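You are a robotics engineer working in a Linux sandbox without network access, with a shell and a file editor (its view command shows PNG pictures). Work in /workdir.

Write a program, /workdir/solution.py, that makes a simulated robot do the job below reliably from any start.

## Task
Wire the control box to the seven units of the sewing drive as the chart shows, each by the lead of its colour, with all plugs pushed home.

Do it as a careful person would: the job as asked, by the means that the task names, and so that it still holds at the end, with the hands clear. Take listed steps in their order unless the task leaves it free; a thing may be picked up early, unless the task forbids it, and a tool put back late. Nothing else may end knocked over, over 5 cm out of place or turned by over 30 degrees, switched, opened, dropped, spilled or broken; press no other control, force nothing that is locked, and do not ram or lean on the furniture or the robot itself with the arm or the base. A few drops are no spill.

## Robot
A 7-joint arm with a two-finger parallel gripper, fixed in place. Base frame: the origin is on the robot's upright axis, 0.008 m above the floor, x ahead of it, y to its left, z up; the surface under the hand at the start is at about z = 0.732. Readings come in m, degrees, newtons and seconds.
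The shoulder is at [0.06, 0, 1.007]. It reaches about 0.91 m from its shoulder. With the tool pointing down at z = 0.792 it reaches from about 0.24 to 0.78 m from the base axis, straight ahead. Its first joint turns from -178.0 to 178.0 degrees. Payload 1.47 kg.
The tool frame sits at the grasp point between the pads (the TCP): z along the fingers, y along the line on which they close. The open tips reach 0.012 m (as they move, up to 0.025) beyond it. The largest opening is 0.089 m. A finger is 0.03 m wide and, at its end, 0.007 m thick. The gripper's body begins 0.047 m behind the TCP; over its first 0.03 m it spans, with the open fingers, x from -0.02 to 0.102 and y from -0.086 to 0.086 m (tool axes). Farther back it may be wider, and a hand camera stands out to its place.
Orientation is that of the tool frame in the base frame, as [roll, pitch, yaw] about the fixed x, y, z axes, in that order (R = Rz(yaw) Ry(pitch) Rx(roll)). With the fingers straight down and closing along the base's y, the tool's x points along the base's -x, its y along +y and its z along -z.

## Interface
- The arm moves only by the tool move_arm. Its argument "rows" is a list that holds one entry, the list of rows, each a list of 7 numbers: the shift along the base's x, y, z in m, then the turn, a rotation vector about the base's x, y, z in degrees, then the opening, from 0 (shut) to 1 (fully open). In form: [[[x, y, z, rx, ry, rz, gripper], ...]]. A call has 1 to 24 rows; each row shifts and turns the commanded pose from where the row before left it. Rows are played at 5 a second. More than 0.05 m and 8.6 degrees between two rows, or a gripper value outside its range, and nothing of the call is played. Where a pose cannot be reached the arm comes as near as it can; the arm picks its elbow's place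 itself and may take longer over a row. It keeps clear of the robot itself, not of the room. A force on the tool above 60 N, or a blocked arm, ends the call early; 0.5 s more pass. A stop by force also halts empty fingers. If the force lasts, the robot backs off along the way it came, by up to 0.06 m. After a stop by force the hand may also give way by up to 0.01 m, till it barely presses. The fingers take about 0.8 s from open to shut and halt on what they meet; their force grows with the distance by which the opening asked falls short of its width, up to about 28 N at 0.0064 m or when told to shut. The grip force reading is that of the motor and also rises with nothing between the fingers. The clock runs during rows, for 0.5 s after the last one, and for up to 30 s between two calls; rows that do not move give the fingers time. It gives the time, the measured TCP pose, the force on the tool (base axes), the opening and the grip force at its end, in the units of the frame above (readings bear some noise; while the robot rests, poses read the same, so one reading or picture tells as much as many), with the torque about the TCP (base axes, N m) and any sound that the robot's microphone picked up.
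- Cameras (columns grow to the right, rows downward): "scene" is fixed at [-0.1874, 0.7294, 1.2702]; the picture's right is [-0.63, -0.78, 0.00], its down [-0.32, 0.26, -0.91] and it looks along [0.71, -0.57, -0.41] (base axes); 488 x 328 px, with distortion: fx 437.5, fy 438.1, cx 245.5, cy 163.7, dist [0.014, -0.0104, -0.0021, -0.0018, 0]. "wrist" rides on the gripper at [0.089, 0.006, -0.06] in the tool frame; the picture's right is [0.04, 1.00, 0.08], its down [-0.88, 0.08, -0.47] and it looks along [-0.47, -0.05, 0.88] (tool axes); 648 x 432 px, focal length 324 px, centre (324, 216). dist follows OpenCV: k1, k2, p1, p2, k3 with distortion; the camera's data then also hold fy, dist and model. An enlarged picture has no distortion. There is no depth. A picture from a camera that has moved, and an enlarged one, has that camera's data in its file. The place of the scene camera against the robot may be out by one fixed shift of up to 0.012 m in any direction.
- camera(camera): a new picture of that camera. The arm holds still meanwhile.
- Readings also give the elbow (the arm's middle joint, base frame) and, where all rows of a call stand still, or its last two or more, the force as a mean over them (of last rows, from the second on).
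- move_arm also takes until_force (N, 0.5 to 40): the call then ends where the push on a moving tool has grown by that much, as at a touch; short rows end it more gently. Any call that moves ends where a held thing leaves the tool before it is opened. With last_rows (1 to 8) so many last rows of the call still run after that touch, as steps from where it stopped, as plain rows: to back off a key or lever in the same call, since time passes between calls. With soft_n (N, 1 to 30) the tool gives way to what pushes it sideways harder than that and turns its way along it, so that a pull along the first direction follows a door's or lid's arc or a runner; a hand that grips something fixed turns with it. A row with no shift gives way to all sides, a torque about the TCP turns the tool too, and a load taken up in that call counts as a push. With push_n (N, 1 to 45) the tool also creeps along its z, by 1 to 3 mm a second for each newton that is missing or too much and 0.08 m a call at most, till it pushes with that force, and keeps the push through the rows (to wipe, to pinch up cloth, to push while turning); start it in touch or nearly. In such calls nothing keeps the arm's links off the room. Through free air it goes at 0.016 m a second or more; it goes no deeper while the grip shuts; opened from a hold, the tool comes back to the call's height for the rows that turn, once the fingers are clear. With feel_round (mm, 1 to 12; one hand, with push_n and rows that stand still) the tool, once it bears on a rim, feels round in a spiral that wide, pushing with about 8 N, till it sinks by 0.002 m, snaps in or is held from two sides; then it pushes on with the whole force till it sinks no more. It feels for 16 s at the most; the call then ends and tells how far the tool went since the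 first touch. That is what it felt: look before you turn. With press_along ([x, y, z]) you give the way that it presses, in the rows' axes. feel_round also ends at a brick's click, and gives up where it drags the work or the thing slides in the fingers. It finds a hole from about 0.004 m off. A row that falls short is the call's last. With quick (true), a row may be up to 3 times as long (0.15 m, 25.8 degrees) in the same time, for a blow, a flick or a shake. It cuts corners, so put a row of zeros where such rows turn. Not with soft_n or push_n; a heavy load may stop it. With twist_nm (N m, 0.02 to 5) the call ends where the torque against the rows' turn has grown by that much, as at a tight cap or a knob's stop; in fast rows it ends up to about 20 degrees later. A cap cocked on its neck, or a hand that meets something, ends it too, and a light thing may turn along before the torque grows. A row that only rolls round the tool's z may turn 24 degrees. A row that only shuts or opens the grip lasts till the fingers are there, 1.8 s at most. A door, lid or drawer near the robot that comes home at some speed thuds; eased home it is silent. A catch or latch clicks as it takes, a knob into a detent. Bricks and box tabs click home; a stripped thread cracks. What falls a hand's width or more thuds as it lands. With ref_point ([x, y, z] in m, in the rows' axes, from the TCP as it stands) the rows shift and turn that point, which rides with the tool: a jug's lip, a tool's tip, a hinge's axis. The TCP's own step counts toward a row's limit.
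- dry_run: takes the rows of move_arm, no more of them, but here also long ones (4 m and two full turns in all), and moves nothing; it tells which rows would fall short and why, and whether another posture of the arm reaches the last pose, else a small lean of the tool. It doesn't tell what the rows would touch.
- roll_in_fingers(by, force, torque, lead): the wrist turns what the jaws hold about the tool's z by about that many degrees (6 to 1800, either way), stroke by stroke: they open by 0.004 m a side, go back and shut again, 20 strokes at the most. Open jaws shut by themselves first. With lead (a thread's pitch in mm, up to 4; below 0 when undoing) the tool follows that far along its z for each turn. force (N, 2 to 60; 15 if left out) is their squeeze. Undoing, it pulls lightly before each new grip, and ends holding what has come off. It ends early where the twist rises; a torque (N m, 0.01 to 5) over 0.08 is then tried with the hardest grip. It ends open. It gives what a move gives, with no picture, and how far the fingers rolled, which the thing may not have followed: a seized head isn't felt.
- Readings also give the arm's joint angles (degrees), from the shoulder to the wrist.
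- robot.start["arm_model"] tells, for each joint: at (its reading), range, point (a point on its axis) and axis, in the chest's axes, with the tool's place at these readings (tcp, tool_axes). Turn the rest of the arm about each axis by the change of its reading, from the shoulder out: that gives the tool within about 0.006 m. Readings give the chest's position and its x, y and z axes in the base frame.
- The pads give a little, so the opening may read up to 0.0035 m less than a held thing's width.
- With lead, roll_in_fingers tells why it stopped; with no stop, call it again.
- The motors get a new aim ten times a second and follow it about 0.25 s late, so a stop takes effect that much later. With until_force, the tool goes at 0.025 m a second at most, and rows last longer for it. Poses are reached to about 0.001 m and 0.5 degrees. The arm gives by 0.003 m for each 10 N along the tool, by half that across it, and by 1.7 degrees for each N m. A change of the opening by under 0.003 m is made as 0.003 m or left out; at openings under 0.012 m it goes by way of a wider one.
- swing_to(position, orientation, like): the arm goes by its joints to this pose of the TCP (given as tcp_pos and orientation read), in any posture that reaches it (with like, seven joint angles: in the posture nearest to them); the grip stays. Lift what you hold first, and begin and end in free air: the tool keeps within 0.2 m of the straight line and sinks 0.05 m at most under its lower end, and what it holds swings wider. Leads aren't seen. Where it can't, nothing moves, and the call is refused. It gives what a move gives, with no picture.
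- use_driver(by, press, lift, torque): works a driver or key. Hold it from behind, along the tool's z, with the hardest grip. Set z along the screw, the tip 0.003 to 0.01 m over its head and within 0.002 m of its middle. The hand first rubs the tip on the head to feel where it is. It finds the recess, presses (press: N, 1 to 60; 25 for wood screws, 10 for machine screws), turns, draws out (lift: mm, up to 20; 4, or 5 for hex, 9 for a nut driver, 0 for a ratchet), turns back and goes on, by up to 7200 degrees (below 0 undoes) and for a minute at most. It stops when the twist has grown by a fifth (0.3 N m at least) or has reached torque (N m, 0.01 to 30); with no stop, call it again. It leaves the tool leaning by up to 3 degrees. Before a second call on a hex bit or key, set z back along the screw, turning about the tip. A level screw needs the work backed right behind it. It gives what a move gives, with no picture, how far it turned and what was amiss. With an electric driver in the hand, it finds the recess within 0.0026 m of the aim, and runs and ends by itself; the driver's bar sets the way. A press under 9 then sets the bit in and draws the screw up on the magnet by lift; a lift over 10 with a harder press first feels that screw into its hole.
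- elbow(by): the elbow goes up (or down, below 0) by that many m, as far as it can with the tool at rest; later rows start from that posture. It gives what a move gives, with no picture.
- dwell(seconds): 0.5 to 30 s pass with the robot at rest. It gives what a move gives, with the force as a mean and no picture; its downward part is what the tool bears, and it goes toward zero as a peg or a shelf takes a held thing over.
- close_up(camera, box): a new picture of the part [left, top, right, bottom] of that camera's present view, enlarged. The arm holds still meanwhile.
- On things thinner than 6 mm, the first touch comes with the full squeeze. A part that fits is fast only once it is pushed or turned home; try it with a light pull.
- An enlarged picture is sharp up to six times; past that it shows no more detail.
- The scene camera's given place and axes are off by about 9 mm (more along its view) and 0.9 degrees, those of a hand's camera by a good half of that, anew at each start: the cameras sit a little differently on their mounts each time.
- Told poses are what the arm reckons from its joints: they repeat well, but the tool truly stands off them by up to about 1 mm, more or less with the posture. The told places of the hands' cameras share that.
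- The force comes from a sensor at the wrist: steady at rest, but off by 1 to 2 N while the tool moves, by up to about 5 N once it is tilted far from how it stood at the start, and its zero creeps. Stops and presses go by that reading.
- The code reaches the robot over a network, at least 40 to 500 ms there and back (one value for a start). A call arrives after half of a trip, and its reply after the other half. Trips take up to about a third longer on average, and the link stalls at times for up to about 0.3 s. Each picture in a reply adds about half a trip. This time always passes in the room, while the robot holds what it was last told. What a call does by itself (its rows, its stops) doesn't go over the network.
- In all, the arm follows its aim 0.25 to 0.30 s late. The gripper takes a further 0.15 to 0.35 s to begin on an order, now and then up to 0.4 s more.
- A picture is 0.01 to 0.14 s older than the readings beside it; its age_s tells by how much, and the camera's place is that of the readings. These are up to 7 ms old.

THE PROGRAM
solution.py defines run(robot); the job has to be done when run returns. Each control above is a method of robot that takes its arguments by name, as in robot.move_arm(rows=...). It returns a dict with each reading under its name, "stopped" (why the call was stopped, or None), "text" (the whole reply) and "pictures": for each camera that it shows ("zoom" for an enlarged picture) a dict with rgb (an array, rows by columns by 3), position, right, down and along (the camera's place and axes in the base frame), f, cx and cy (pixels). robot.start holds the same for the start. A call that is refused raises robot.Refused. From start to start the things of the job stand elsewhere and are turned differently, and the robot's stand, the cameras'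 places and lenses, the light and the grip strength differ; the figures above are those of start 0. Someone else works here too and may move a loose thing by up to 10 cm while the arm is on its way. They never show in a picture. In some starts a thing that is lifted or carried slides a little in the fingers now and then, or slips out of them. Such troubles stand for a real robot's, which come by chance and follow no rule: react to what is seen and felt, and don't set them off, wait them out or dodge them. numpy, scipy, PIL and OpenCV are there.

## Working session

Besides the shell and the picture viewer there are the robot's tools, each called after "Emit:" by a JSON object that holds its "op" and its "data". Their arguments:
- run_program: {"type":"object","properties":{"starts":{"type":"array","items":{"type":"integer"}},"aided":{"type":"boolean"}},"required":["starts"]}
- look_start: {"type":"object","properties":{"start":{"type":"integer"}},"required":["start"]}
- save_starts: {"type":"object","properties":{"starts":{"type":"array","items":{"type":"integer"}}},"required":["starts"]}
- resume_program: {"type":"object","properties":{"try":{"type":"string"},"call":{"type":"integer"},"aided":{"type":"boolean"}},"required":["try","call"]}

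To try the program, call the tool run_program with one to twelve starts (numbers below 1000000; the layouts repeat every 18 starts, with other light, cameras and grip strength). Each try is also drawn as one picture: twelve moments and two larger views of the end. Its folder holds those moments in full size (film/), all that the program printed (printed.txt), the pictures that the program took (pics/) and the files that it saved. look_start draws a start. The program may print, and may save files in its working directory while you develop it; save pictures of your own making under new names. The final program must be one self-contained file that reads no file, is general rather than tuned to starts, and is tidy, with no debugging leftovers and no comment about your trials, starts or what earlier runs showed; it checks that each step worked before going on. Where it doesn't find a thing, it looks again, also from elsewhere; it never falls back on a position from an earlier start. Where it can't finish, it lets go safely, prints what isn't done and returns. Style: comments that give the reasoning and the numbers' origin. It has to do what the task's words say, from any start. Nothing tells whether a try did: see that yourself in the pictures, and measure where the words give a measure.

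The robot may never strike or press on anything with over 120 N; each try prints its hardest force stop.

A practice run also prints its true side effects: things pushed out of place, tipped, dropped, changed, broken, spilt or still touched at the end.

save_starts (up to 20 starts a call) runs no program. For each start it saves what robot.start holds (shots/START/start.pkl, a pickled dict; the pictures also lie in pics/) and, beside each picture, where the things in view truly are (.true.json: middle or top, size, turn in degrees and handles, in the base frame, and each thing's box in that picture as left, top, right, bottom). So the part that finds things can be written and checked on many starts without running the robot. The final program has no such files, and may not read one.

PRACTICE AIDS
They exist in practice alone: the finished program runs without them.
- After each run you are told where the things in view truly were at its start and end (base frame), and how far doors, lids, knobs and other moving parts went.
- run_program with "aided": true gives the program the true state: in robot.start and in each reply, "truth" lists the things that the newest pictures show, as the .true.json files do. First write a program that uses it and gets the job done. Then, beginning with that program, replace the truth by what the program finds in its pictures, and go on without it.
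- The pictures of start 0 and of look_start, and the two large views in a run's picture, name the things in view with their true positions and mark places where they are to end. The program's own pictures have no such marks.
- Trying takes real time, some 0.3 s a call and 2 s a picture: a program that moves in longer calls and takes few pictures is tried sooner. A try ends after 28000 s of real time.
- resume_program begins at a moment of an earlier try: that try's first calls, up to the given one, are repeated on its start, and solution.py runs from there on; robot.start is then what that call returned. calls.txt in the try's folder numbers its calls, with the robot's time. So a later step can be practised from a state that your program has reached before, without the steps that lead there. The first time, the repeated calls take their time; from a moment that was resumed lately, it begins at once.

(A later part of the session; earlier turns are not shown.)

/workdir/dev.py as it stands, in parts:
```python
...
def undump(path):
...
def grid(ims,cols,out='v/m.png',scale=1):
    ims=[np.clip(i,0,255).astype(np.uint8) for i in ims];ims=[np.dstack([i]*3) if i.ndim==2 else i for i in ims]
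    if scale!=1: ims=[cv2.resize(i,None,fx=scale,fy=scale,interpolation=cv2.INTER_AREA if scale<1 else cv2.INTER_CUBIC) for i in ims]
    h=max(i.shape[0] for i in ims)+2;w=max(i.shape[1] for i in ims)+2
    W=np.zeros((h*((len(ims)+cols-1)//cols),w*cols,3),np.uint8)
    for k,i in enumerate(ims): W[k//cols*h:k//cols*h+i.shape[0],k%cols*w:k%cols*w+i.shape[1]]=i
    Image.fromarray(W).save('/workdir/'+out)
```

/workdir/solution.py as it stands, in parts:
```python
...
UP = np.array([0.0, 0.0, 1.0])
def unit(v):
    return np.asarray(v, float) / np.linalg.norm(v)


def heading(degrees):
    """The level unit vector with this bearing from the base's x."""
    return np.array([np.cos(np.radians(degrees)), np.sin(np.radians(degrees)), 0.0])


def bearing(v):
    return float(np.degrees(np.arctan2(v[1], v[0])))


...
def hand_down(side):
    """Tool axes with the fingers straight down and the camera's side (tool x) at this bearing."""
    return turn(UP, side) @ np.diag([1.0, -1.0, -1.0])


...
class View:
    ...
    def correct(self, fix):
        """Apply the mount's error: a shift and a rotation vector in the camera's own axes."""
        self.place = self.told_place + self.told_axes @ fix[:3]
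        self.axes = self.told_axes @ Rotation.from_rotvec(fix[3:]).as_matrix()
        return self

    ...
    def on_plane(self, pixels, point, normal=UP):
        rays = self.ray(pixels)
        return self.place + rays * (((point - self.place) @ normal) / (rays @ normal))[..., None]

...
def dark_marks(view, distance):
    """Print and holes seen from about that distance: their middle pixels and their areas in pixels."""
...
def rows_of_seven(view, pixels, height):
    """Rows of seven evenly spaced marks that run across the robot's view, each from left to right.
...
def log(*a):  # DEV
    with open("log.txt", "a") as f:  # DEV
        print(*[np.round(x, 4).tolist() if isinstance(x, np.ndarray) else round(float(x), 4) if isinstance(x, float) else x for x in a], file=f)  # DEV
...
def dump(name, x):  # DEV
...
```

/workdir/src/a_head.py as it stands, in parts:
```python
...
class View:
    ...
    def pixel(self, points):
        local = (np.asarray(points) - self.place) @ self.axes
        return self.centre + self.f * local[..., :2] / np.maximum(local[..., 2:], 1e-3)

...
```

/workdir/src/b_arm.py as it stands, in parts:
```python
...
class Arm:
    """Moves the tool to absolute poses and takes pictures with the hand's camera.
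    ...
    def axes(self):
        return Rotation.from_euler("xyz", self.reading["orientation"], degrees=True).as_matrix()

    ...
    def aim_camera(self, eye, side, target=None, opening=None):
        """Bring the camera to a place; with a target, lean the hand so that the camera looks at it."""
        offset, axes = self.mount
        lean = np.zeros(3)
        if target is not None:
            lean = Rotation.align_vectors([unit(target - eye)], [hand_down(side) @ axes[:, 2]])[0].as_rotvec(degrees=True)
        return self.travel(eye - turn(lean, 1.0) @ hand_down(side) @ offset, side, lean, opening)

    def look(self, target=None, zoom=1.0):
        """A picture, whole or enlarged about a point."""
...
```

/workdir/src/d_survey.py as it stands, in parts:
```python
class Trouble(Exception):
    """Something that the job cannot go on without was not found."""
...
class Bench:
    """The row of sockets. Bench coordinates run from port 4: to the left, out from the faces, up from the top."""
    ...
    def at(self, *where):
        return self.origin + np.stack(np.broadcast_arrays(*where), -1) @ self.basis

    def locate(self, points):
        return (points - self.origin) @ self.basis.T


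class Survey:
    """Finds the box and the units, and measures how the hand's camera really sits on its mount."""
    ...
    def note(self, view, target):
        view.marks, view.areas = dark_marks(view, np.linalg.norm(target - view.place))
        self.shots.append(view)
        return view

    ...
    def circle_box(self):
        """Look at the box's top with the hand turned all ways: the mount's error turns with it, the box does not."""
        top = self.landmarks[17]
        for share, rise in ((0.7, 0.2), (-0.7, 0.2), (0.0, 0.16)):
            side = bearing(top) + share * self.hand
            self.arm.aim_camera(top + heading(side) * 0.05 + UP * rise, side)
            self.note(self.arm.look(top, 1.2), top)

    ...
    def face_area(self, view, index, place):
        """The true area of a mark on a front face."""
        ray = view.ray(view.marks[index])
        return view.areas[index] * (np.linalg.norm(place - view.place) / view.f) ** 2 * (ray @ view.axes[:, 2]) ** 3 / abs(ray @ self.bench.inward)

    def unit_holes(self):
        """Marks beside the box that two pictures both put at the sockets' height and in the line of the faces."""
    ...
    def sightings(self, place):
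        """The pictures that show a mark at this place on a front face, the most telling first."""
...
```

```bash
cd /workdir && cat src/c_marks.py src/d_survey.py src/z_dev.py e7.py dev.py
```

```text
def darkness(rgb, radius):
    """How much darker each pixel is than the surface round it (0 to 1), for marks up to that radius."""
    grey = cv2.GaussianBlur(rgb.astype(np.float32).mean(2), (0, 0), 0.7)
    surface = cv2.morphologyEx(grey, cv2.MORPH_CLOSE, disc(radius))
    return 1.0 - grey / np.maximum(surface, 1.0)


def dark_marks(view, distance):
    """Print and holes seen from about that distance: their middle pixels and their areas in pixels."""
    scale = view.f / distance
    dark = darkness(view.rgb, max(4, 0.009 * scale))
    count, labels, stats, _ = cv2.connectedComponentsWithStats((dark > 0.22).astype(np.uint8))
    middles, areas = [], []
    for i in range(1, count):
        x, y, w, h, area = stats[i]
        if area < 4 or max(w, h) > 0.034 * scale or min(x, y) < 2 or x + w > view.size[0] - 2 or y + h > view.size[1] - 2:
            continue
        patch = np.where(labels[y:y + h, x:x + w] == i, dark[y:y + h, x:x + w], 0.0)
        depth = np.percentile(patch[patch > 0], 90)
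        if depth > 0.3:
            # The edge lies where half the mark's own darkness is reached, whatever the blur.
            cover = np.clip(2.0 * patch / depth - 0.5, 0.0, 1.0)
            row, column = ndimage.center_of_mass(cover)
            middles.append((x + column + 0.5, y + row + 0.5))
            areas.append(cover.sum())
    return np.array(middles).reshape(-1, 2), np.array(areas)


def rows_of_seven(view, pixels, height):
    """Rows of seven evenly spaced marks that run across the robot's view, each from left to right.

    The box bears three such rows: its sockets, the digits over them and the digits on its top. A level
    row stays even on whatever level plane it is cast, so the height need only be roughly right.
    """
    usable = np.flatnonzero(view.ray(pixels)[:, 2] < -0.2)
    points = view.on_plane(pixels[usable], UP * height)[:, :2]
    gaps = np.linalg.norm(points[:, None] - points[None], axis=2)
    rows = []
    for i, j in zip(*np.nonzero((gaps > 6 * 0.026) & (gaps < 6 * 0.044))):
        span, middle = points[j] - points[i], (points[i] + points[j]) / 2
        if abs(wrap(bearing(span) - bearing(middle) + 90)) > 45:
            continue
        length = gaps[i, j]
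        along = (points - points[i]) @ span / length
        aside = np.abs((points - points[i]) @ np.array([-span[1], span[0]]) / length)
        members = np.flatnonzero((aside < 0.004) & (along > -0.02) & (along < length + 0.02))
        if len(members) == 7:
            members = members[np.argsort(along[members])]
            if np.abs(along[members] - np.linspace(0, length, 7)).max() < 0.003:
                rows.append(usable[members])
    return rows


class Trouble(Exception):
    """Something that the job cannot go on without was not found."""


class Socket:
    def __init__(self, name, place, area):
        self.name, self.place = name, place
        # The holes measure about 14, 29 and 115 square millimetres.
        self.kind = "jack" if area < 21e-6 else "barrel" if area < 58e-6 else "flat"
        self.colour = None
        self.filled = False


class Bench:
    """The row of sockets. Bench coordinates run from port 4: to the left, out from the faces, up from the top."""

    SOCKET_HEIGHT = 0.0445

    def __init__(self, ports):
        self.left = unit((ports[0] - ports[-1]) * (1, 1, 0))
        self.inward = np.cross(self.left, UP)
        self.facing = bearing(self.inward)
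        self.origin = ports.mean(0) - UP * self.SOCKET_HEIGHT
        self.basis = np.stack([self.left, -self.inward, UP])

    def at(self, *where):
        return self.origin + np.stack(np.broadcast_arrays(*where), -1) @ self.basis

    def locate(self, points):
        return (points - self.origin) @ self.basis.T


class Survey:
    """Finds the box and the units, and measures how the hand's camera really sits on its mount."""

    def __init__(self, arm):
        self.arm = arm
        # The faces are seen from the robot's side; 50 degrees off that keeps the wrist clear of its limit.
        self.hand = 130.0 * np.sign(arm.side)
        self.shots = []
        self.bench = None

    def shoot(self, target, out, up, left, zoom=1.0):
        """A picture of a point from that far out from the faces, above it and to its left."""
        eye = target + np.array([left, out, up]) @ self.bench.basis
        self.arm.aim_camera(eye, bearing(target) + self.hand, target)
        return self.note(self.arm.look(target, zoom), target)

    def note(self, view, target):
        view.marks, view.areas = dark_marks(view, np.linalg.norm(target - view.place))
        self.shots.append(view)
        return view

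    def find_box_roughly(self):
        view, first = self.arm.first_view, bearing(self.arm.place)
        for step in (0, 35, -35, 70, -70, 18, -18, 52, -52, None):
            marks, _ = dark_marks(view, 0.38)
            height = self.arm.first_view.place[2] * 0 + 0.82
            rows = rows_of_seven(view, marks, height)
            if rows:
                row = np.mean([view.on_plane(marks[r], UP * height) for r in rows], 0)
                self.bench = Bench(row + unit(row[3] * (1, 1, 0)) * 0.01 - UP * 0.035)
                return
            if step is not None:
                way = heading(first + step)
                self.arm.aim_camera(way * 0.36 + UP * 1.10, first + step + self.hand, way * 0.62 + UP * 0.78)
                view = self.arm.look()
        raise Trouble("the control box was not found")

    def find_box(self):
        """The seven sockets and the two rows of digits, from two pictures that show all three rows."""
        seen = []
        for out, up, left in ((0.24, 0.24, 0.06), (0.17, 0.20, -0.06), (0.26, 0.26, -0.05), (0.2, 0.26, 0.08), (0.28, 0.22, 0.0), (0.18, 0.16, 0.0)):
            middle = self.bench.at(0, 0, 0.06)
            view = self.shoot(middle, out, up, left, 1.4)
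            rows = rows_of_seven(view, view.marks, middle[2])
            log("box rows", len(rows))  # DEV
            if len(rows) == 3:
                rows.sort(key=lambda row: -self.bench.locate(view.on_plane(view.marks[row], middle))[:, 1].mean())
                seen.append((view, view.marks[np.concatenate(rows)]))
            if len(seen) >= 2:
                self.landmarks = np.array([triangulate([(v, px[k]) for v, px in seen[-2:]]) for k in range(21)])
                self.bench = Bench(self.landmarks[:7])
                return
        raise Trouble("the control box's ports were not made out")

    def circle_box(self):
        """Look at the box's top with the hand turned all ways: the mount's error turns with it, the box does not."""
        top = self.landmarks[17]
        for share, rise in ((0.7, 0.2), (-0.7, 0.2), (0.0, 0.16)):
            side = bearing(top) + share * self.hand
            self.arm.aim_camera(top + heading(side) * 0.05 + UP * rise, side)
            self.note(self.arm.look(top, 1.2), top)

    def adjust(self, gates):
        """Fit the mount's error and the landmarks to all pictures, pairing marks ever more strictly."""
        fix = self.arm.fix
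        for gate in gates:
            pairs = []
            for view in self.shots:
                expected = view.correct(fix).pixel(self.landmarks)
                miss = np.linalg.norm(expected[:, None] - view.marks[None], axis=2)
                reach = gate * view.f / np.linalg.norm(self.landmarks - view.place, axis=1)
                near = np.flatnonzero(miss.min(1, initial=1e9) < reach)
                # A lone mark near a landmark's place is likelier chance than a sighting.
                near = near[(near >= 21) | (np.sum(near < 21) >= 4)]
                if len(near):
                    pairs.append((view, near, view.marks[miss[near].argmin(1)]))

            def misfit(x):
                points = x[6:].reshape(-1, 3)
                parts = [(v.correct(x[:6]).pixel(points[k]) - px) / v.f * np.linalg.norm(points[k] - v.place, axis=1)[:, None] for v, k, px in pairs]
                # Errors in units of the arm's own scatter, 0.2 mm, and weak ties to the values so far.
                return np.concatenate([p.ravel() / 2e-4 for p in parts] + [x[:6] / 0.01, (points - self.landmarks).ravel() / 0.01])

            solution = least_squares(misfit, np.concatenate([fix, self.landmarks.ravel()]), loss="soft_l1", x_scale=1e-3, ftol=1e-5)
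            fix, self.landmarks = solution.x[:6], solution.x[6:].reshape(-1, 3)
            log("adjust", gate, sum(len(k) for _, k, _ in pairs), len(pairs), fix * 1e3, float(np.median(np.abs(solution.fun))))  # DEV
        self.arm.fix = fix
        for view in self.shots:
            view.correct(fix)
        self.bench = Bench(self.landmarks[:7])

    def face_area(self, view, index, place):
        """The true area of a mark on a front face."""
        ray = view.ray(view.marks[index])
        return view.areas[index] * (np.linalg.norm(place - view.place) / view.f) ** 2 * (ray @ view.axes[:, 2]) ** 3 / abs(ray @ self.bench.inward)

    def unit_holes(self):
        """Marks beside the box that two pictures both put at the sockets' height and in the line of the faces."""
        level = self.landmarks[:7].mean(0)
        found = []
        for view in self.shots:
            places = view.on_plane(view.marks, level)
            left, out, _ = self.bench.locate(places).T
            frontal = view.ray(view.marks) @ self.bench.inward > 0.4
            for k in np.flatnonzero(frontal & (np.abs(out) < 0.008) & (np.abs(left) > 0.14) & (np.abs(left) < 0.6)):
                if 7e-6 < self.face_area(view, k, places[k]) < 170e-6:
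                    found.append((view, places[k]))
        holes = []
        for view, place in found:
            same = [p for v, p in found if np.linalg.norm(p - place) < 0.0018]
            if len(same) >= 2:
                holes.append((len(same), np.mean(same, 0)))
        kept = []
        for _, place in sorted(holes, key=lambda hole: -hole[0]):
            if all(np.linalg.norm(place - other) > 0.04 for other in kept):
                kept.append(place)
        return sorted(kept, key=lambda place: -self.bench.locate(place)[0])

    def shoot_units(self, out, up, slant):
        for way in (-1, 1):
            way *= np.sign(self.hand)
            self.shoot(self.bench.at(way * 0.25, 0, 0.045), out + 0.04, up + 0.05, -way * (0.09 + slant), 1.5)
            self.shoot(self.bench.at(way * 0.33, 0, 0.045), out, up, -way * (0.03 + slant), 1.2)

    def sightings(self, place):
        """The pictures that show a mark at this place on a front face, the most telling first."""
        seen = []
        for view in self.shots:
            miss = np.linalg.norm(view.marks - view.pixel(place), axis=1)
            detail = view.f / np.linalg.norm(place - view.place)
            square_on = unit(place - view.place) @ self.bench.inward
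            if square_on > 0.4 and miss.min(initial=1e9) < 0.001 * detail:
                seen.append((detail * square_on, view, self.face_area(view, miss.argmin(), place)))
        return sorted(seen, key=lambda s: -s[0])

    def run(self):
        self.find_box_roughly()
        self.find_box()
        chart_middle = self.bench.at(0, -0.2, 0.13)
        self.arm.aim_camera(self.bench.at(0, 0.22, 0.33), bearing(chart_middle) + self.hand, chart_middle)
        self.charts = [self.arm.look(chart_middle, 1.6)]
        self.shoot_units(0.19, 0.16, 0.0)
        self.circle_box()
        dump("survey", (self.shots, self.charts, self.landmarks, self.bench))  # DEV
        self.adjust((0.009, 0.004, 0.0015))
        holes = self.unit_holes()
        self.landmarks = np.vstack([self.landmarks, holes])
        self.adjust((0.0015,))
        for place in [*self.landmarks[:7], *self.landmarks[21:]]:
            log(self.bench.locate(place), [round(s[2] * 1e6) for s in self.sightings(place)])  # DEV


def log(*a):  # DEV
    with open("log.txt", "a") as f:  # DEV
        print(*[np.round(x, 4).tolist() if isinstance(x, np.ndarray) else round(float(x), 4) if isinstance(x, float) else x for x in a], file=f)  # DEV
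def trace(tag, r, options=""):  # DEV
    skip = ('stopped', 'text', 'time', 'tcp_pos', 'orientation', 'contact_force', 'moment', 'grip_width', 'finger_force', 'joint angles', 'elbow', 'chest position', 'chest axes', 'truth', 'pictures', 'arm_model', "joints allow a turn about the tool's z of", 'mean force')  # DEV
    log("   ", tag, r['time'], r['tcp_pos'], r['orientation'], 'F', r['contact_force'], 'w', r['grip_width'], [round(a) for a in r['joint angles']], options or "", (r['stopped'] or '')[:50], {k: v for k, v in r.items() if k not in skip and not k.startswith('stopped')} or "")  # DEV
def dump(name, x):  # DEV
    import pickle, types  # DEV
    def conv(o):  # DEV
        if isinstance(o, (list, tuple)): return [conv(a) for a in o]  # DEV
        if isinstance(o, dict): return {k: conv(a) for k, a in o.items()}  # DEV
        if hasattr(o, "__dict__"): return {"__c": type(o).__name__, **{k: conv(a) for k, a in o.__dict__.items() if k not in ("arm", "robot")}}  # DEV
        return o  # DEV
    x = conv(x)  # DEV
    pickle.dump(x, open(name + ".pkl", "wb"))  # DEV
def run(robot):
    arm=Arm(robot)
    s=Survey(arm);s.run();b=s.bench
    log('origin',b.origin,b.facing)
    V=[]
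    for l in (.33,0,-.33):
        arm.aim_camera(b.at(l,.05,.30),b.facing);V.append(arm.look());V.append(arm.look(b.at(l,.17,0),1.3))
    T=[t for t in robot.camera(camera='scene')['truth']]+robot.start['truth']
    dump('over',(V,b,arm.fix,T))
import glob,pickle,sys,time
for _f in sorted(glob.glob('/workdir/src/*.py')): exec(compile(open(_f).read(),_f,'exec'))
from PIL import Image
np.set_printoptions(precision=4,suppress=True,linewidth=170)
def log(*a): print(*[np.round(x,4).tolist() if isinstance(x,np.ndarray) else round(float(x),4) if isinstance(x,float) else x for x in a])
def dump(*a): pass
def undump(path):
    def conv(o):
        if isinstance(o,list): return [conv(a) for a in o]
        if isinstance(o,dict):
            d={k:conv(a) for k,a in o.items() if k!='__c'}
            if '__c' in o:
                x=object.__new__(globals()[o['__c']]);x.__dict__.update(d);return x
            return d
        return o
    return conv(pickle.load(open(path,'rb')))
def grid(ims,cols,out='v/m.png',scale=1):
    ims=[np.clip(i,0,255).astype(np.uint8) for i in ims];ims=[np.dstack([i]*3) if i.ndim==2 else i for i in ims]
    if scale!=1: ims=[cv2.resize(i,None,fx=scale,fy=scale,interpolation=cv2.INTER_AREA if scale<1 else cv2.INTER_CUBIC) for i in ims]
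    h=max(i.shape[0] for i in ims)+2;w=max(i.shape[1] for i in ims)+2
    W=np.zeros((h*((len(ims)+cols-1)//cols),w*cols,3),np.uint8)
    for k,i in enumerate(ims): W[k//cols*h:k//cols*h+i.shape[0],k%cols*w:k%cols*w+i.shape[1]]=i
    Image.fromarray(W).save('/workdir/'+out)
```

```bash
cd /workdir && ls runs/010_start16 runs/010_start11 runs/010_start11/pics; grep -v '^    ' runs/010_start16/log.txt; cat > t1.py <<'E'
exec(open('dev.py').read())
shots,charts,L,b=undump('runs/010_start16/survey.pkl')
ims=[]
for v in shots+charts:
    im=v.rgb.copy()
    if hasattr(v,'marks'):
        for p in v.marks: cv2.circle(im,tuple(int(x) for x in p),5,(0,255,0),1)
        for p in v.pixel(L): cv2.drawMarker(im,tuple(int(x) for x in p),(255,0,0),0,6)
    ims.append(im)
grid(ims,3,scale=.9)
E
python t1.py
```

```text
runs/010_start11:
calls.txt
film
film.png
log.txt
over.pkl
pics
printed.txt
solution.py
survey.pkl

runs/010_start11/pics:
000_scene.json
000_scene.png
000_wrist.json
000_wrist.png
005_wrist.json
005_wrist.png
007_wrist.json
007_wrist.png
010_zoom.json
010_zoom.png
015_zoom.json
015_zoom.png
020_zoom.json
020_zoom.png
025_zoom.json
025_zoom.png
030_zoom.json
030_zoom.png
035_zoom.json
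035_zoom.png
038_zoom.json
038_zoom.png
040_zoom.json
040_zoom.png
044_zoom.json
044_zoom.png
047_zoom.json
047_zoom.png
049_wrist.json
049_wrist.png
050_zoom.json
050_zoom.png
053_wrist.json
053_wrist.png
054_zoom.json
054_zoom.png
059_wrist.json
059_wrist.png
060_zoom.json
060_zoom.png
061_scene.json
061_scene.png

runs/010_start16:
calls.txt
film
film.png
log.txt
pics
printed.txt
solution.py
survey.pkl
box rows 3
box rows 3
adjust 0.009 47 3 [-0.6492, -1.0161, 9.3571, -10.2806, -12.4932, 0.9387] 0.4193
adjust 0.004 46 3 [-0.2944, 0.604, 8.8741, -9.171, -15.8483, 12.1631] 0.2889
adjust 0.0015 42 2 [-2.3691, -1.4627, 8.3319, -11.2489, -17.9024, 55.0415] 0.3152
```

View /workdir/v/m.png

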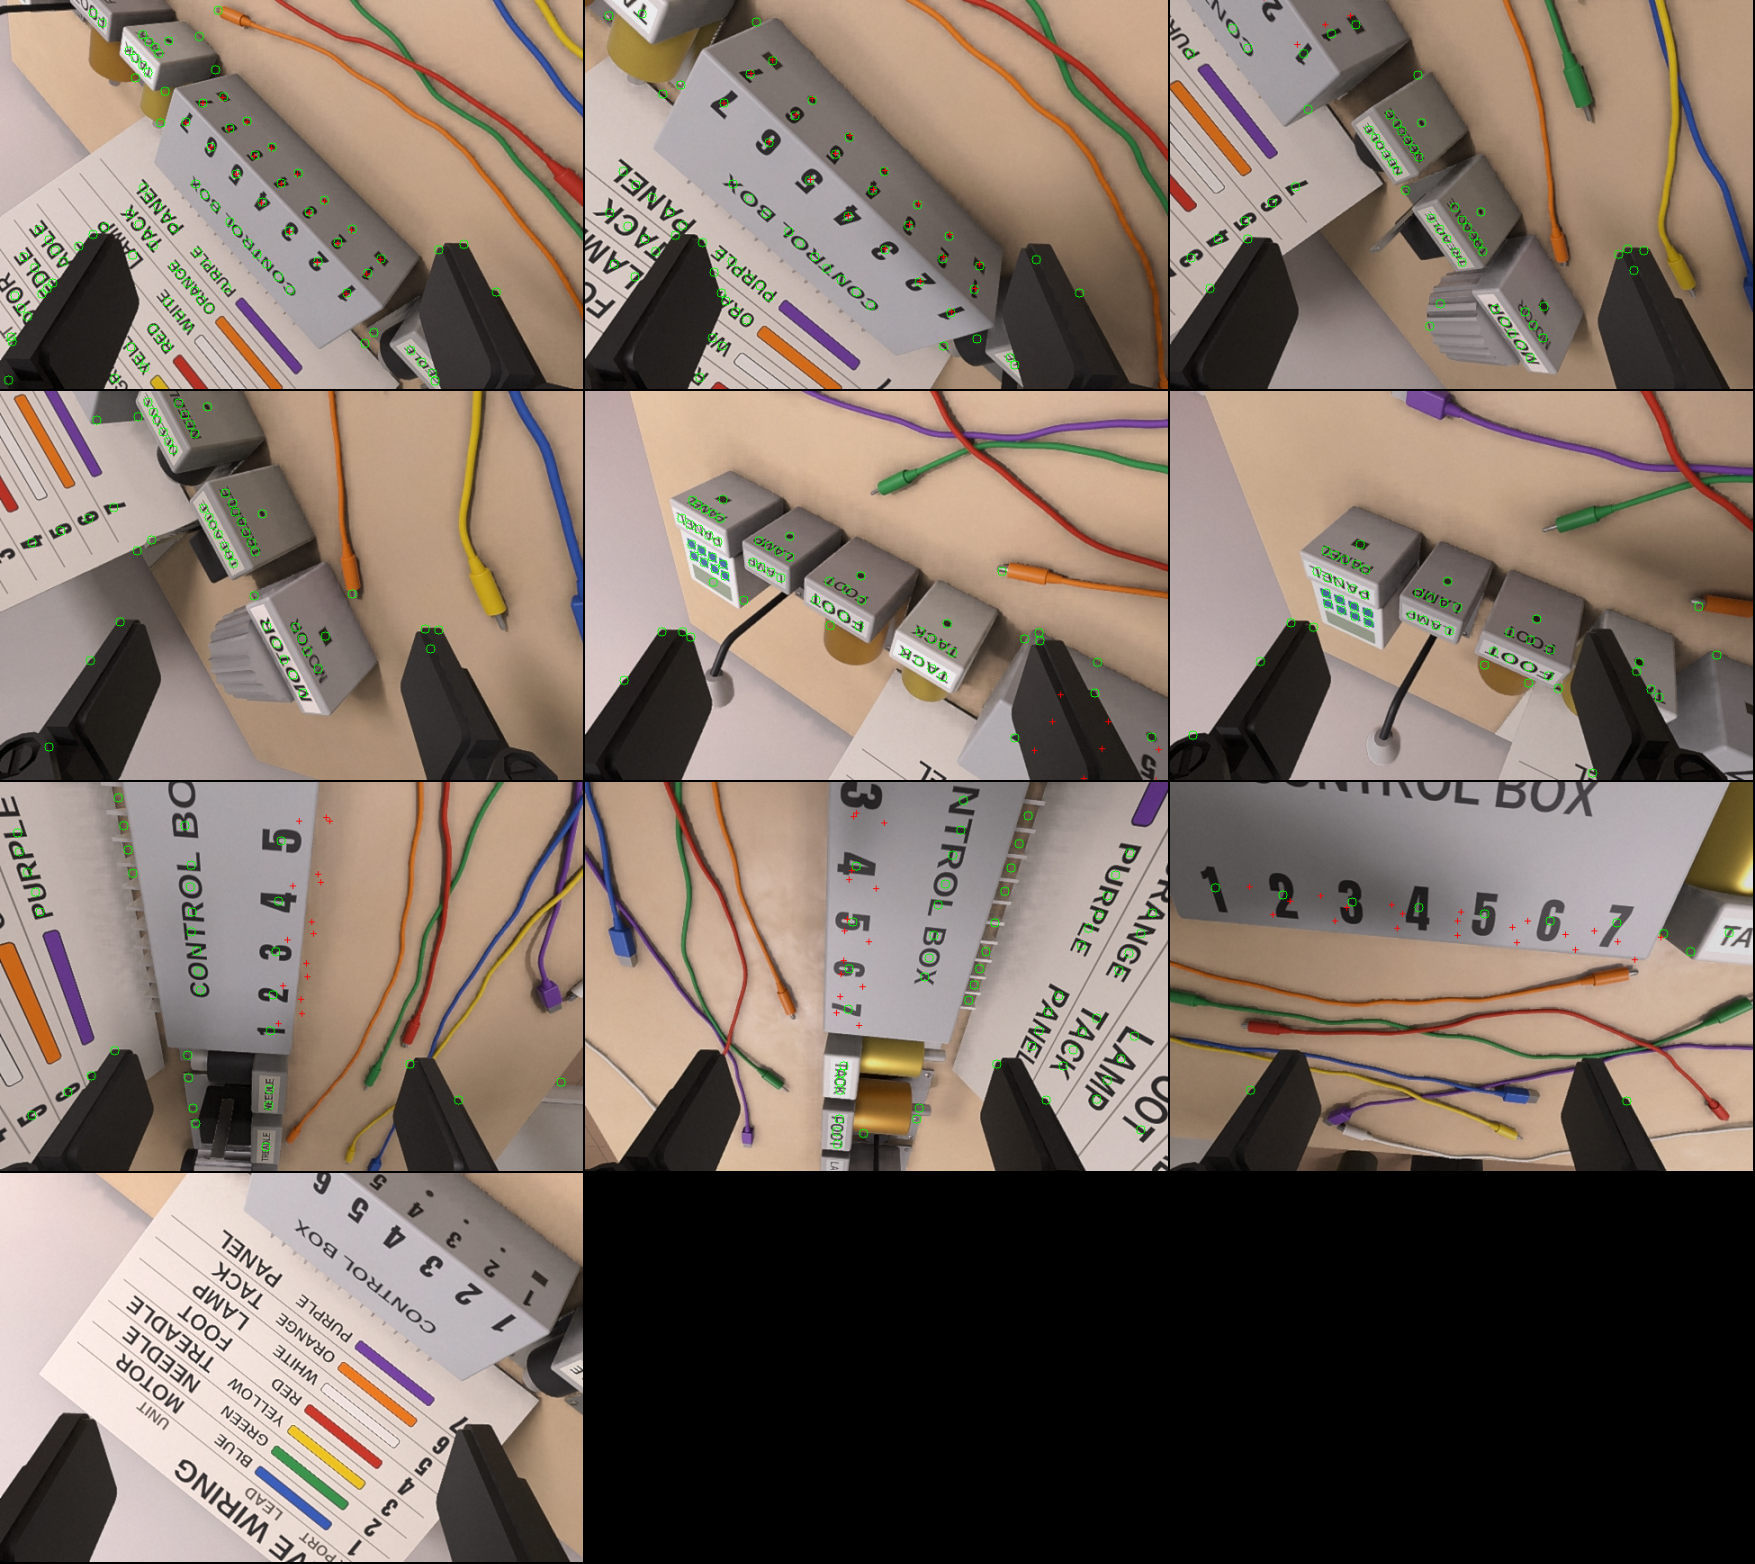

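```bash
cd /workdir && python - <<'E'
import re
p='src/d_survey.py';s=open(p).read()
s=s.replace("""            height = self.arm.first_view.place[2] * 0 + 0.82
            rows = rows_of_seven(view, marks, height)
""","""            height = 0.82   # the box's top, on a bench about 0.735 high
            rows = rows_of_seven(view, marks, height)
""")
s=s.replace("""        view.marks, view.areas = dark_marks(view, np.linalg.norm(target - view.place))
        self.shots.append(view)
""","""        view.marks, view.areas = dark_marks(view, np.linalg.norm(target - view.place))
        view.pairs = np.zeros(0, int), np.zeros(0, int)
        self.shots.append(view)
""")
s=s.replace("""                seen.append((view, view.marks[np.concatenate(rows)]))
""","""                view.pairs = np.arange(21), np.concatenate(rows)
                seen.append((view, view.marks[view.pairs[1]]))
""")
a=s.index("    def circle_box(self):");b=s.index("    def face_area(")
s=s[:a]+'''    def circle_box(self):
        """Look at the box's top with the hand turned all ways: the mount's error turns with it, the box does not."""
        top, good = self.landmarks[17], 0
        for share, rise in ((0.7, 0.23), (-0.7, 0.23), (0.0, 0.16), (0.5, 0.26), (-0.5, 0.26), (0.0, 0.22)):
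            side = bearing(top) + share * self.hand
            self.arm.aim_camera(top + heading(side) * rise * 0.4 + UP * rise, side)
            view = self.note(self.arm.look(top, 1.1), top)
            rows = rows_of_seven(view, view.marks, top[2])
            misses = [np.linalg.norm(view.on_plane(view.marks[row], top).mean(0) - top) for row in rows]
            log("circle", misses)  # DEV
            if min(misses, default=1.0) < 0.04:
                view.pairs = np.arange(14, 21), rows[np.argmin(misses)]
                good += 1
            if good == 3:
                return
        raise Trouble("the camera could not be checked against the control box")

    def pair_by_place(self, gate):
        for view in self.shots:
            miss = np.linalg.norm(view.pixel(self.landmarks)[:, None] - view.marks[None], axis=2)
            reach = gate * view.f / np.linalg.norm(self.landmarks - view.place, axis=1)
            on_top = (np.arange(len(self.landmarks)) // 7) == 2
            faced = (self.bench.locate(view.place)[1] > 0.05) | on_top
            near = np.flatnonzero(faced & (miss.min(1, initial=1e9) < reach))
            view.pairs = near, np.array([miss[k].argmin() for k in near], int)

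    def adjust(self):
        """Fit the mount's error and the landmarks to all pictures."""
        def misfit(x):
            points, parts = x[6:].reshape(-1, 3), []
            for view in self.shots:
                seen, marks = points[view.pairs[0]], view.marks[view.pairs[1]]
                parts.append((view.correct(x[:6]).pixel(seen) - marks) / view.f * np.linalg.norm(seen - view.place, axis=1)[:, None])
            # Errors in units of the arm's own scatter, 0.2 mm, and weak ties to the values so far.
            return np.concatenate([np.vstack(parts).ravel() / 2e-4, x[:6] / 0.01, (points - self.landmarks).ravel() / 0.03])

        fit = least_squares(misfit, np.concatenate([self.arm.fix, self.landmarks.ravel()]), x_scale=1e-3, ftol=1e-5)
        fit = least_squares(misfit, fit.x, loss="soft_l1", x_scale=1e-3, ftol=1e-5)
        self.arm.fix, self.landmarks = fit.x[:6], fit.x[6:].reshape(-1, 3)
        log("adjust", [len(v.pairs[0]) for v in self.shots], self.arm.fix * 1e3, float(np.sqrt(np.mean(fit.fun ** 2))))  # DEV
        for view in self.shots + self.charts:
            view.correct(self.arm.fix)
        self.bench = Bench(self.landmarks[:7])

'''+s[b:]
a=s.index("        self.adjust((0.009")
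s=s[:a]+'''        self.adjust()
        self.pair_by_place(0.0025)
        self.adjust()
        holes = self.unit_holes()
        self.landmarks = np.vstack([self.landmarks, *holes])
        self.pair_by_place(0.0015)
        self.adjust()
        for place in [*self.landmarks[:7], *self.landmarks[21:]]:
            log(self.bench.locate(place), [round(s[2] * 1e6) for s in self.sightings(place)])  # DEV
        dump("survey", (self.shots, self.charts, self.landmarks, self.bench))  # DEV
'''
s=s.replace("""        dump("survey", (self.shots, self.charts, self.landmarks, self.bench))  # DEV
        self.adjust()""","""        dump("survey0", (self.shots, self.charts, self.landmarks, self.bench))  # DEV
        self.adjust()""")
open(p,'w').write(s)
p='src/b_arm.py';s=open(p).read()
s=s.replace("""            lean = Rotation.align_vectors([unit(target - eye)], [hand_down(side) @ axes[:, 2]])[0].as_rotvec(degrees=True)
""","""            # The fingers stand in the lower part of the picture, so the target is put 8 degrees over its middle.
            sight = hand_down(side) @ axes @ unit((0, -0.14, 1))
            lean = Rotation.align_vectors([unit(target - eye)], [sight])[0].as_rotvec(degrees=True)
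""")
open(p,'w').write(s)
E
cat > e7.py <<'E'
def run(robot):
    arm=Arm(robot)
    s=Survey(arm);s.run();b=s.bench
    log('origin',b.origin,b.facing)
    V=[];T=list(robot.start['truth'])
    for l in (.33,0,-.33):
        arm.aim_camera(b.at(l,.05,.30),b.facing);V.append(arm.look());V.append(arm.look(b.at(l,.17,0),1.3))
    T=[t for t in robot.camera(camera='scene')['truth']]+robot.start['truth']
    dump('over',(V,b,arm.fix,T))
E
cat src/*.py e7.py > solution.py
```

```text
(no output)
```

Emit:
{"op": "run_program", "data": {"starts": [16,3,7], "aided": true}}

```text
start 16: the program ran to its end; ended at 94 s after 55 calls; force stops 0; side effects: none; picture: runs/011_start16/film.png
truly, at the start (base frame, m): blue lead middle [0.516, 0.164, 0.752]; blue plug middle [0.558, 0.417, 0.755], turned -9.0 degrees; blue plug middle [0.465, -0.089, 0.755], turned 169.0 degrees; green lead middle [0.545, -0.027, 0.752]; green plug middle [0.585, 0.225, 0.755], turned -14.0 degrees; green plug middle [0.579, -0.265, 0.755], turned -140.0 degrees; yellow lead middle [0.505, 0.15, 0.753]; yellow plug middle [0.597, 0.387, 0.755], turned -6.0 degrees; yellow plug middle [0.4, -0.084, 0.755], turned 147.0 degrees; red lead middle [0.542, -0.091, 0.754]; red plug middle [0.552, 0.158, 0.755], turned -8.0 degrees; red plug middle [0.446, -0.311, 0.755], turned 136.0 degrees; white lead middle [0.367, -0.142, 0.752]; white plug middle [0.393, 0.1, 0.755], turned -29.0 degrees; white plug middle [0.422, -0.388, 0.755], turned -170.0 degrees; orange lead middle [0.604, 0.1, 0.752]
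truly, at the end (base frame, m): blue lead middle [0.516, 0.164, 0.752]; blue plug middle [0.558, 0.417, 0.755], turned -9.0 degrees; blue plug middle [0.465, -0.089, 0.755], turned 169.0 degrees; green lead middle [0.545, -0.027, 0.752]; green plug middle [0.585, 0.225, 0.755], turned -14.0 degrees; green plug middle [0.579, -0.265, 0.755], turned -140.0 degrees; yellow lead middle [0.505, 0.15, 0.753]; yellow plug middle [0.597, 0.387, 0.755], turned -6.0 degrees; yellow plug middle [0.4, -0.084, 0.755], turned 147.0 degrees; red lead middle [0.542, -0.091, 0.754]; red plug middle [0.552, 0.158, 0.755], turned -8.0 degrees; red plug middle [0.446, -0.311, 0.755], turned 136.0 degrees; white lead middle [0.367, -0.142, 0.752]; white plug middle [0.393, 0.1, 0.755], turned -29.0 degrees; white plug middle [0.422, -0.388, 0.755], turned -170.0 degrees; orange lead middle [0.604, 0.1, 0.752]

start 3: the program ran to its end; ended at 64 s after 47 calls; force stops 0; side effects: none; picture: runs/011_start3/film.png
truly, at the start (base frame, m): blue lead middle [0.423, 0.168, 0.742]; blue plug middle [0.416, 0.413, 0.745], turned -28.0 degrees; blue plug middle [0.412, -0.082, 0.745], turned 168.0 degrees; green lead middle [0.589, 0.022, 0.742]; green plug middle [0.595, 0.28, 0.745], turned -2.0 degrees; green plug middle [0.581, -0.236, 0.745], turned 178.0 degrees; yellow lead middle [0.388, 0.229, 0.742]; yellow plug middle [0.39, 0.475, 0.745], turned -30.0 degrees; yellow plug middle [0.376, -0.022, 0.745], turned 172.0 degrees; red lead middle [0.55, 0.133, 0.742]; red plug middle [0.596, 0.361, 0.745], turned -44.0 degrees; red plug middle [0.578, -0.116, 0.745], turned 179.0 degrees; white lead middle [0.347, 0.107, 0.742]; white plug middle [0.347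, 0.355, 0.745], turned 21.0 degrees; white plug middle [0.336, -0.144, 0.745], turned -169.0 degrees; orange lead middle [0.522, 0.323, 0.742]
truly, at the end (base frame, m): blue lead middle [0.423, 0.168, 0.742]; blue plug middle [0.416, 0.413, 0.745], turned -28.0 degrees; blue plug middle [0.412, -0.082, 0.745], turned 168.0 degrees; green lead middle [0.589, 0.022, 0.742]; green plug middle [0.595, 0.28, 0.745], turned -2.0 degrees; green plug middle [0.581, -0.236, 0.745], turned 178.0 degrees; yellow lead middle [0.388, 0.229, 0.742]; yellow plug middle [0.39, 0.475, 0.745], turned -30.0 degrees; yellow plug middle [0.376, -0.022, 0.745], turned 172.0 degrees; red lead middle [0.55, 0.133, 0.742]; red plug middle [0.596, 0.361, 0.745], turned -44.0 degrees; red plug middle [0.578, -0.116, 0.745], turned 179.0 degrees; white lead middle [0.347, 0.107, 0.742]; white plug middle [0.347, 0.355, 0.745], turned 21.0 degrees; white plug middle [0.336, -0.144, 0.745], turned -169.0 degrees; orange lead middle [0.522, 0.323, 0.742]

start 7: the program ran to its end; ended at 64 s after 51 calls; force stops 0; side effects: none; picture: runs/011_start7/film.png
truly, at the start (base frame, m): blue lead middle [0.496, 0.203, 0.741]; blue plug middle [0.499, 0.453, 0.745], turned -13.0 degrees; blue plug middle [0.491, -0.043, 0.744], turned -162.0 degrees; green lead middle [0.581, 0.18, 0.741]; green plug middle [0.538, 0.435, 0.744], turned 9.0 degrees; green plug middle [0.62, -0.075, 0.744], turned -171.0 degrees; yellow lead middle [0.393, 0.239, 0.741]; yellow plug middle [0.354, 0.48, 0.744], turned -17.0 degrees; yellow plug middle [0.407, -0.01, 0.744], turned 163.0 degrees; red lead middle [0.536, 0.077, 0.741]; red plug middle [0.566, 0.331, 0.745],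 turned 4.0 degrees; red plug middle [0.497, -0.175, 0.744], turned 172.0 degrees; white lead middle [0.301, 0.068, 0.732]; white plug middle [0.347, 0.276, 0.746], turned -72.0 degrees; white plug middle [0.38, -0.165, 0.744], turned -158.0 degrees; orange lead middle [0.516, 0.311, 0.742]
truly, at the end (base frame, m): blue lead middle [0.496, 0.203, 0.741]; blue plug middle [0.499, 0.453, 0.745], turned -13.0 degrees; blue plug middle [0.491, -0.043, 0.744], turned -162.0 degrees; green lead middle [0.581, 0.18, 0.741]; green plug middle [0.538, 0.435, 0.744], turned 9.0 degrees; green plug middle [0.62, -0.075, 0.744], turned -171.0 degrees; yellow lead middle [0.393, 0.239, 0.741]; yellow plug middle [0.354, 0.48, 0.744], turned -17.0 degrees; yellow plug middle [0.407, -0.01, 0.744], turned 163.0 degrees; red lead middle [0.536, 0.077, 0.741]; red plug middle [0.566, 0.331, 0.745], turned 4.0 degrees; red plug middle [0.497, -0.175, 0.744], turned 172.0 degrees; white lead middle [0.301, 0.068, 0.732]; white plug middle [0.347, 0.276, 0.746], turned -72.0 degrees; white plug middle [0.38, -0.165, 0.744], turned -158.0 degrees; orange lead middle [0.516, 0.311, 0.742]
```

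```bash
cd /workdir && for s in 16 3 7; do grep -v '^    ' runs/011_start$s/log.txt; done; cat > t1.py <<'E'
exec(open('dev.py').read())
shots,charts,L,b=undump(sys.argv[1]+'/survey.pkl')
ims=[]
for v in shots+charts:
    im=v.rgb.copy()
    if hasattr(v,'marks'):
        for p in v.marks: cv2.circle(im,tuple(int(x) for x in p),5,(0,255,0),1)
        for p in v.pixel(L): cv2.drawMarker(im,tuple(int(x) for x in p),(255,0,0),0,6)
    ims.append(im)
grid(ims,3,scale=.8)
E
python t1.py runs/011_start3
```

```text
box rows 3
box rows 3
circle []
circle []
circle [np.float64(0.019761241247031106)]
circle [np.float64(0.014436851879457192)]
circle []
circle [np.float64(0.02043277911483927)]
adjust [21, 21, 0, 0, 0, 0, 0, 0, 7, 7, 0, 7] [11.3156, 4.3689, -14.2587, -4.3105, 5.1821, -34.3073] 2.5646
adjust [20, 21, 0, 0, 0, 0, 6, 5, 7, 7, 5, 7] [12.0257, 2.9705, -10.7194, -2.5588, 2.5876, -27.4141] 2.475
adjust [18, 20, 1, 1, 0, 0, 6, 6, 4, 7, 5, 7] [12.9097, 3.5411, -12.2718, -2.4254, -2.8097, -18.7936] 1.855
[0.1038, -0.0001, 0.0437] []
[0.0693, 0.0, 0.044] [14]
[0.0347, 0.0, 0.0443] [13, 14]
[0.0001, -0.0, 0.0446] [29, 29]
[-0.0345, 0.0001, 0.0449] [28, 28]
[-0.0692, 0.0001, 0.0451] [29, 28]
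[-0.1041, -0.0001, 0.045] [103, 102]
[0.27, -0.0028, 0.0448] [14, 13]
origin [0.6701, -0.0032, 0.7474] -4.3194
box rows 3
box rows 3
circle []
circle []
circle [np.float64(0.004250008465986847)]
circle [np.float64(0.0020585727224860977)]
circle [np.float64(0.005184207818945237)]
adjust [21, 21, 0, 0, 0, 0, 0, 0, 7, 7, 7] [1.7131, -2.8169, 10.2866, 6.9607, -2.9454, -0.122] 0.4339
adjust [21, 21, 4, 0, 6, 0, 6, 6, 7, 7, 7] [1.6217, -2.9796, 10.8397, 7.246, -3.3147, 3.5944] 0.5893
adjust [25, 23, 8, 3, 9, 3, 6, 6, 7, 7, 7] [1.5038, -2.978, 10.8396, 7.2288, -2.8719, 3.7732] 0.57
[0.104, -0.0001, 0.0441] [105, 96, 93]
[0.0693, -0.0, 0.0442] [13, 13, 14]
[0.0345, 0.0002, 0.0446] [14, 13]
[-0.0, -0.0001, 0.0445] [25, 26]
[-0.0346, 0.0, 0.0447] [25, 27]
[-0.0693, 0.0, 0.0448] [28, 28]
[-0.1039, -0.0001, 0.0447] [104, 97, 98]
[0.3756, 0.0002, 0.0437] [103, 102]
[0.2703, 0.0004, 0.0439] [14, 14]
[0.185, 0.0001, 0.044] [13, 14, 14]
[-0.185, -0.0002, 0.0446] [28, 30, 28]
[-0.265, -0.0002, 0.0447] [26, 25, 27]
[-0.3399, -0.0003, 0.0448] [28, 28, 31]
[-0.4196, -0.0001, 0.0449] [100, 96]
origin [0.6196, 0.1576, 0.7383] -0.6903
box rows 4
box rows 3
box rows 3
circle []
circle []
circle [np.float64(0.0032382571049889694)]
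circle []
circle [np.float64(0.0027337086546810234)]
circle [np.float64(0.003848400357228585)]
adjust [0, 21, 21, 0, 0, 0, 0, 0, 0, 7, 0, 7, 7] [-0.8684, 1.3858, -8.6706, 0.0627, -4.3331, -3.9094] 0.3797
adjust [21, 21, 21, 4, 0, 6, 0, 6, 6, 7, 6, 7, 7] [-0.5402, 0.9813, -7.5297, 0.25, -6.6642, 1.8506] 0.8141
adjust [25, 24, 25, 8, 4, 9, 3, 6, 6, 7, 6, 7, 7] [-0.5328, 1.0473, -7.4846, 0.6705, -6.794, 2.2344] 0.8148
[0.1041, 0.0002, 0.0446] [106, 107, 105, 104]
[0.0694, 0.0002, 0.0445] [14, 14, 14, 15]
[0.0348, -0.0001, 0.0442] [14, 14, 14]
[-0.0, -0.0001, 0.0444] [30, 28, 28]
[-0.0347, -0.0001, 0.0444] [30, 29, 29]
[-0.0695, -0.0002, 0.0443] [30, 29, 30]
[-0.1041, 0.0002, 0.045] [108, 103, 106, 105]
[0.3754, 0.0004, 0.0446] [110, 110]
[0.2701, 0.0002, 0.0441] [14, 14, 16, 14]
[0.1849, 0.0003, 0.0444] [14, 14, 14, 15, 14]
[-0.1848, 0.0004, 0.0453] [30, 31, 31, 31, 29]
[-0.2646, 0.0004, 0.0454] [30, 30, 30, 30]
[-0.3395, 0.0001, 0.0455] [30, 30, 31]
[-0.4186, 0.001, 0.046] [105, 102]
origin [0.6276, 0.181, 0.7361] 3.3005
```

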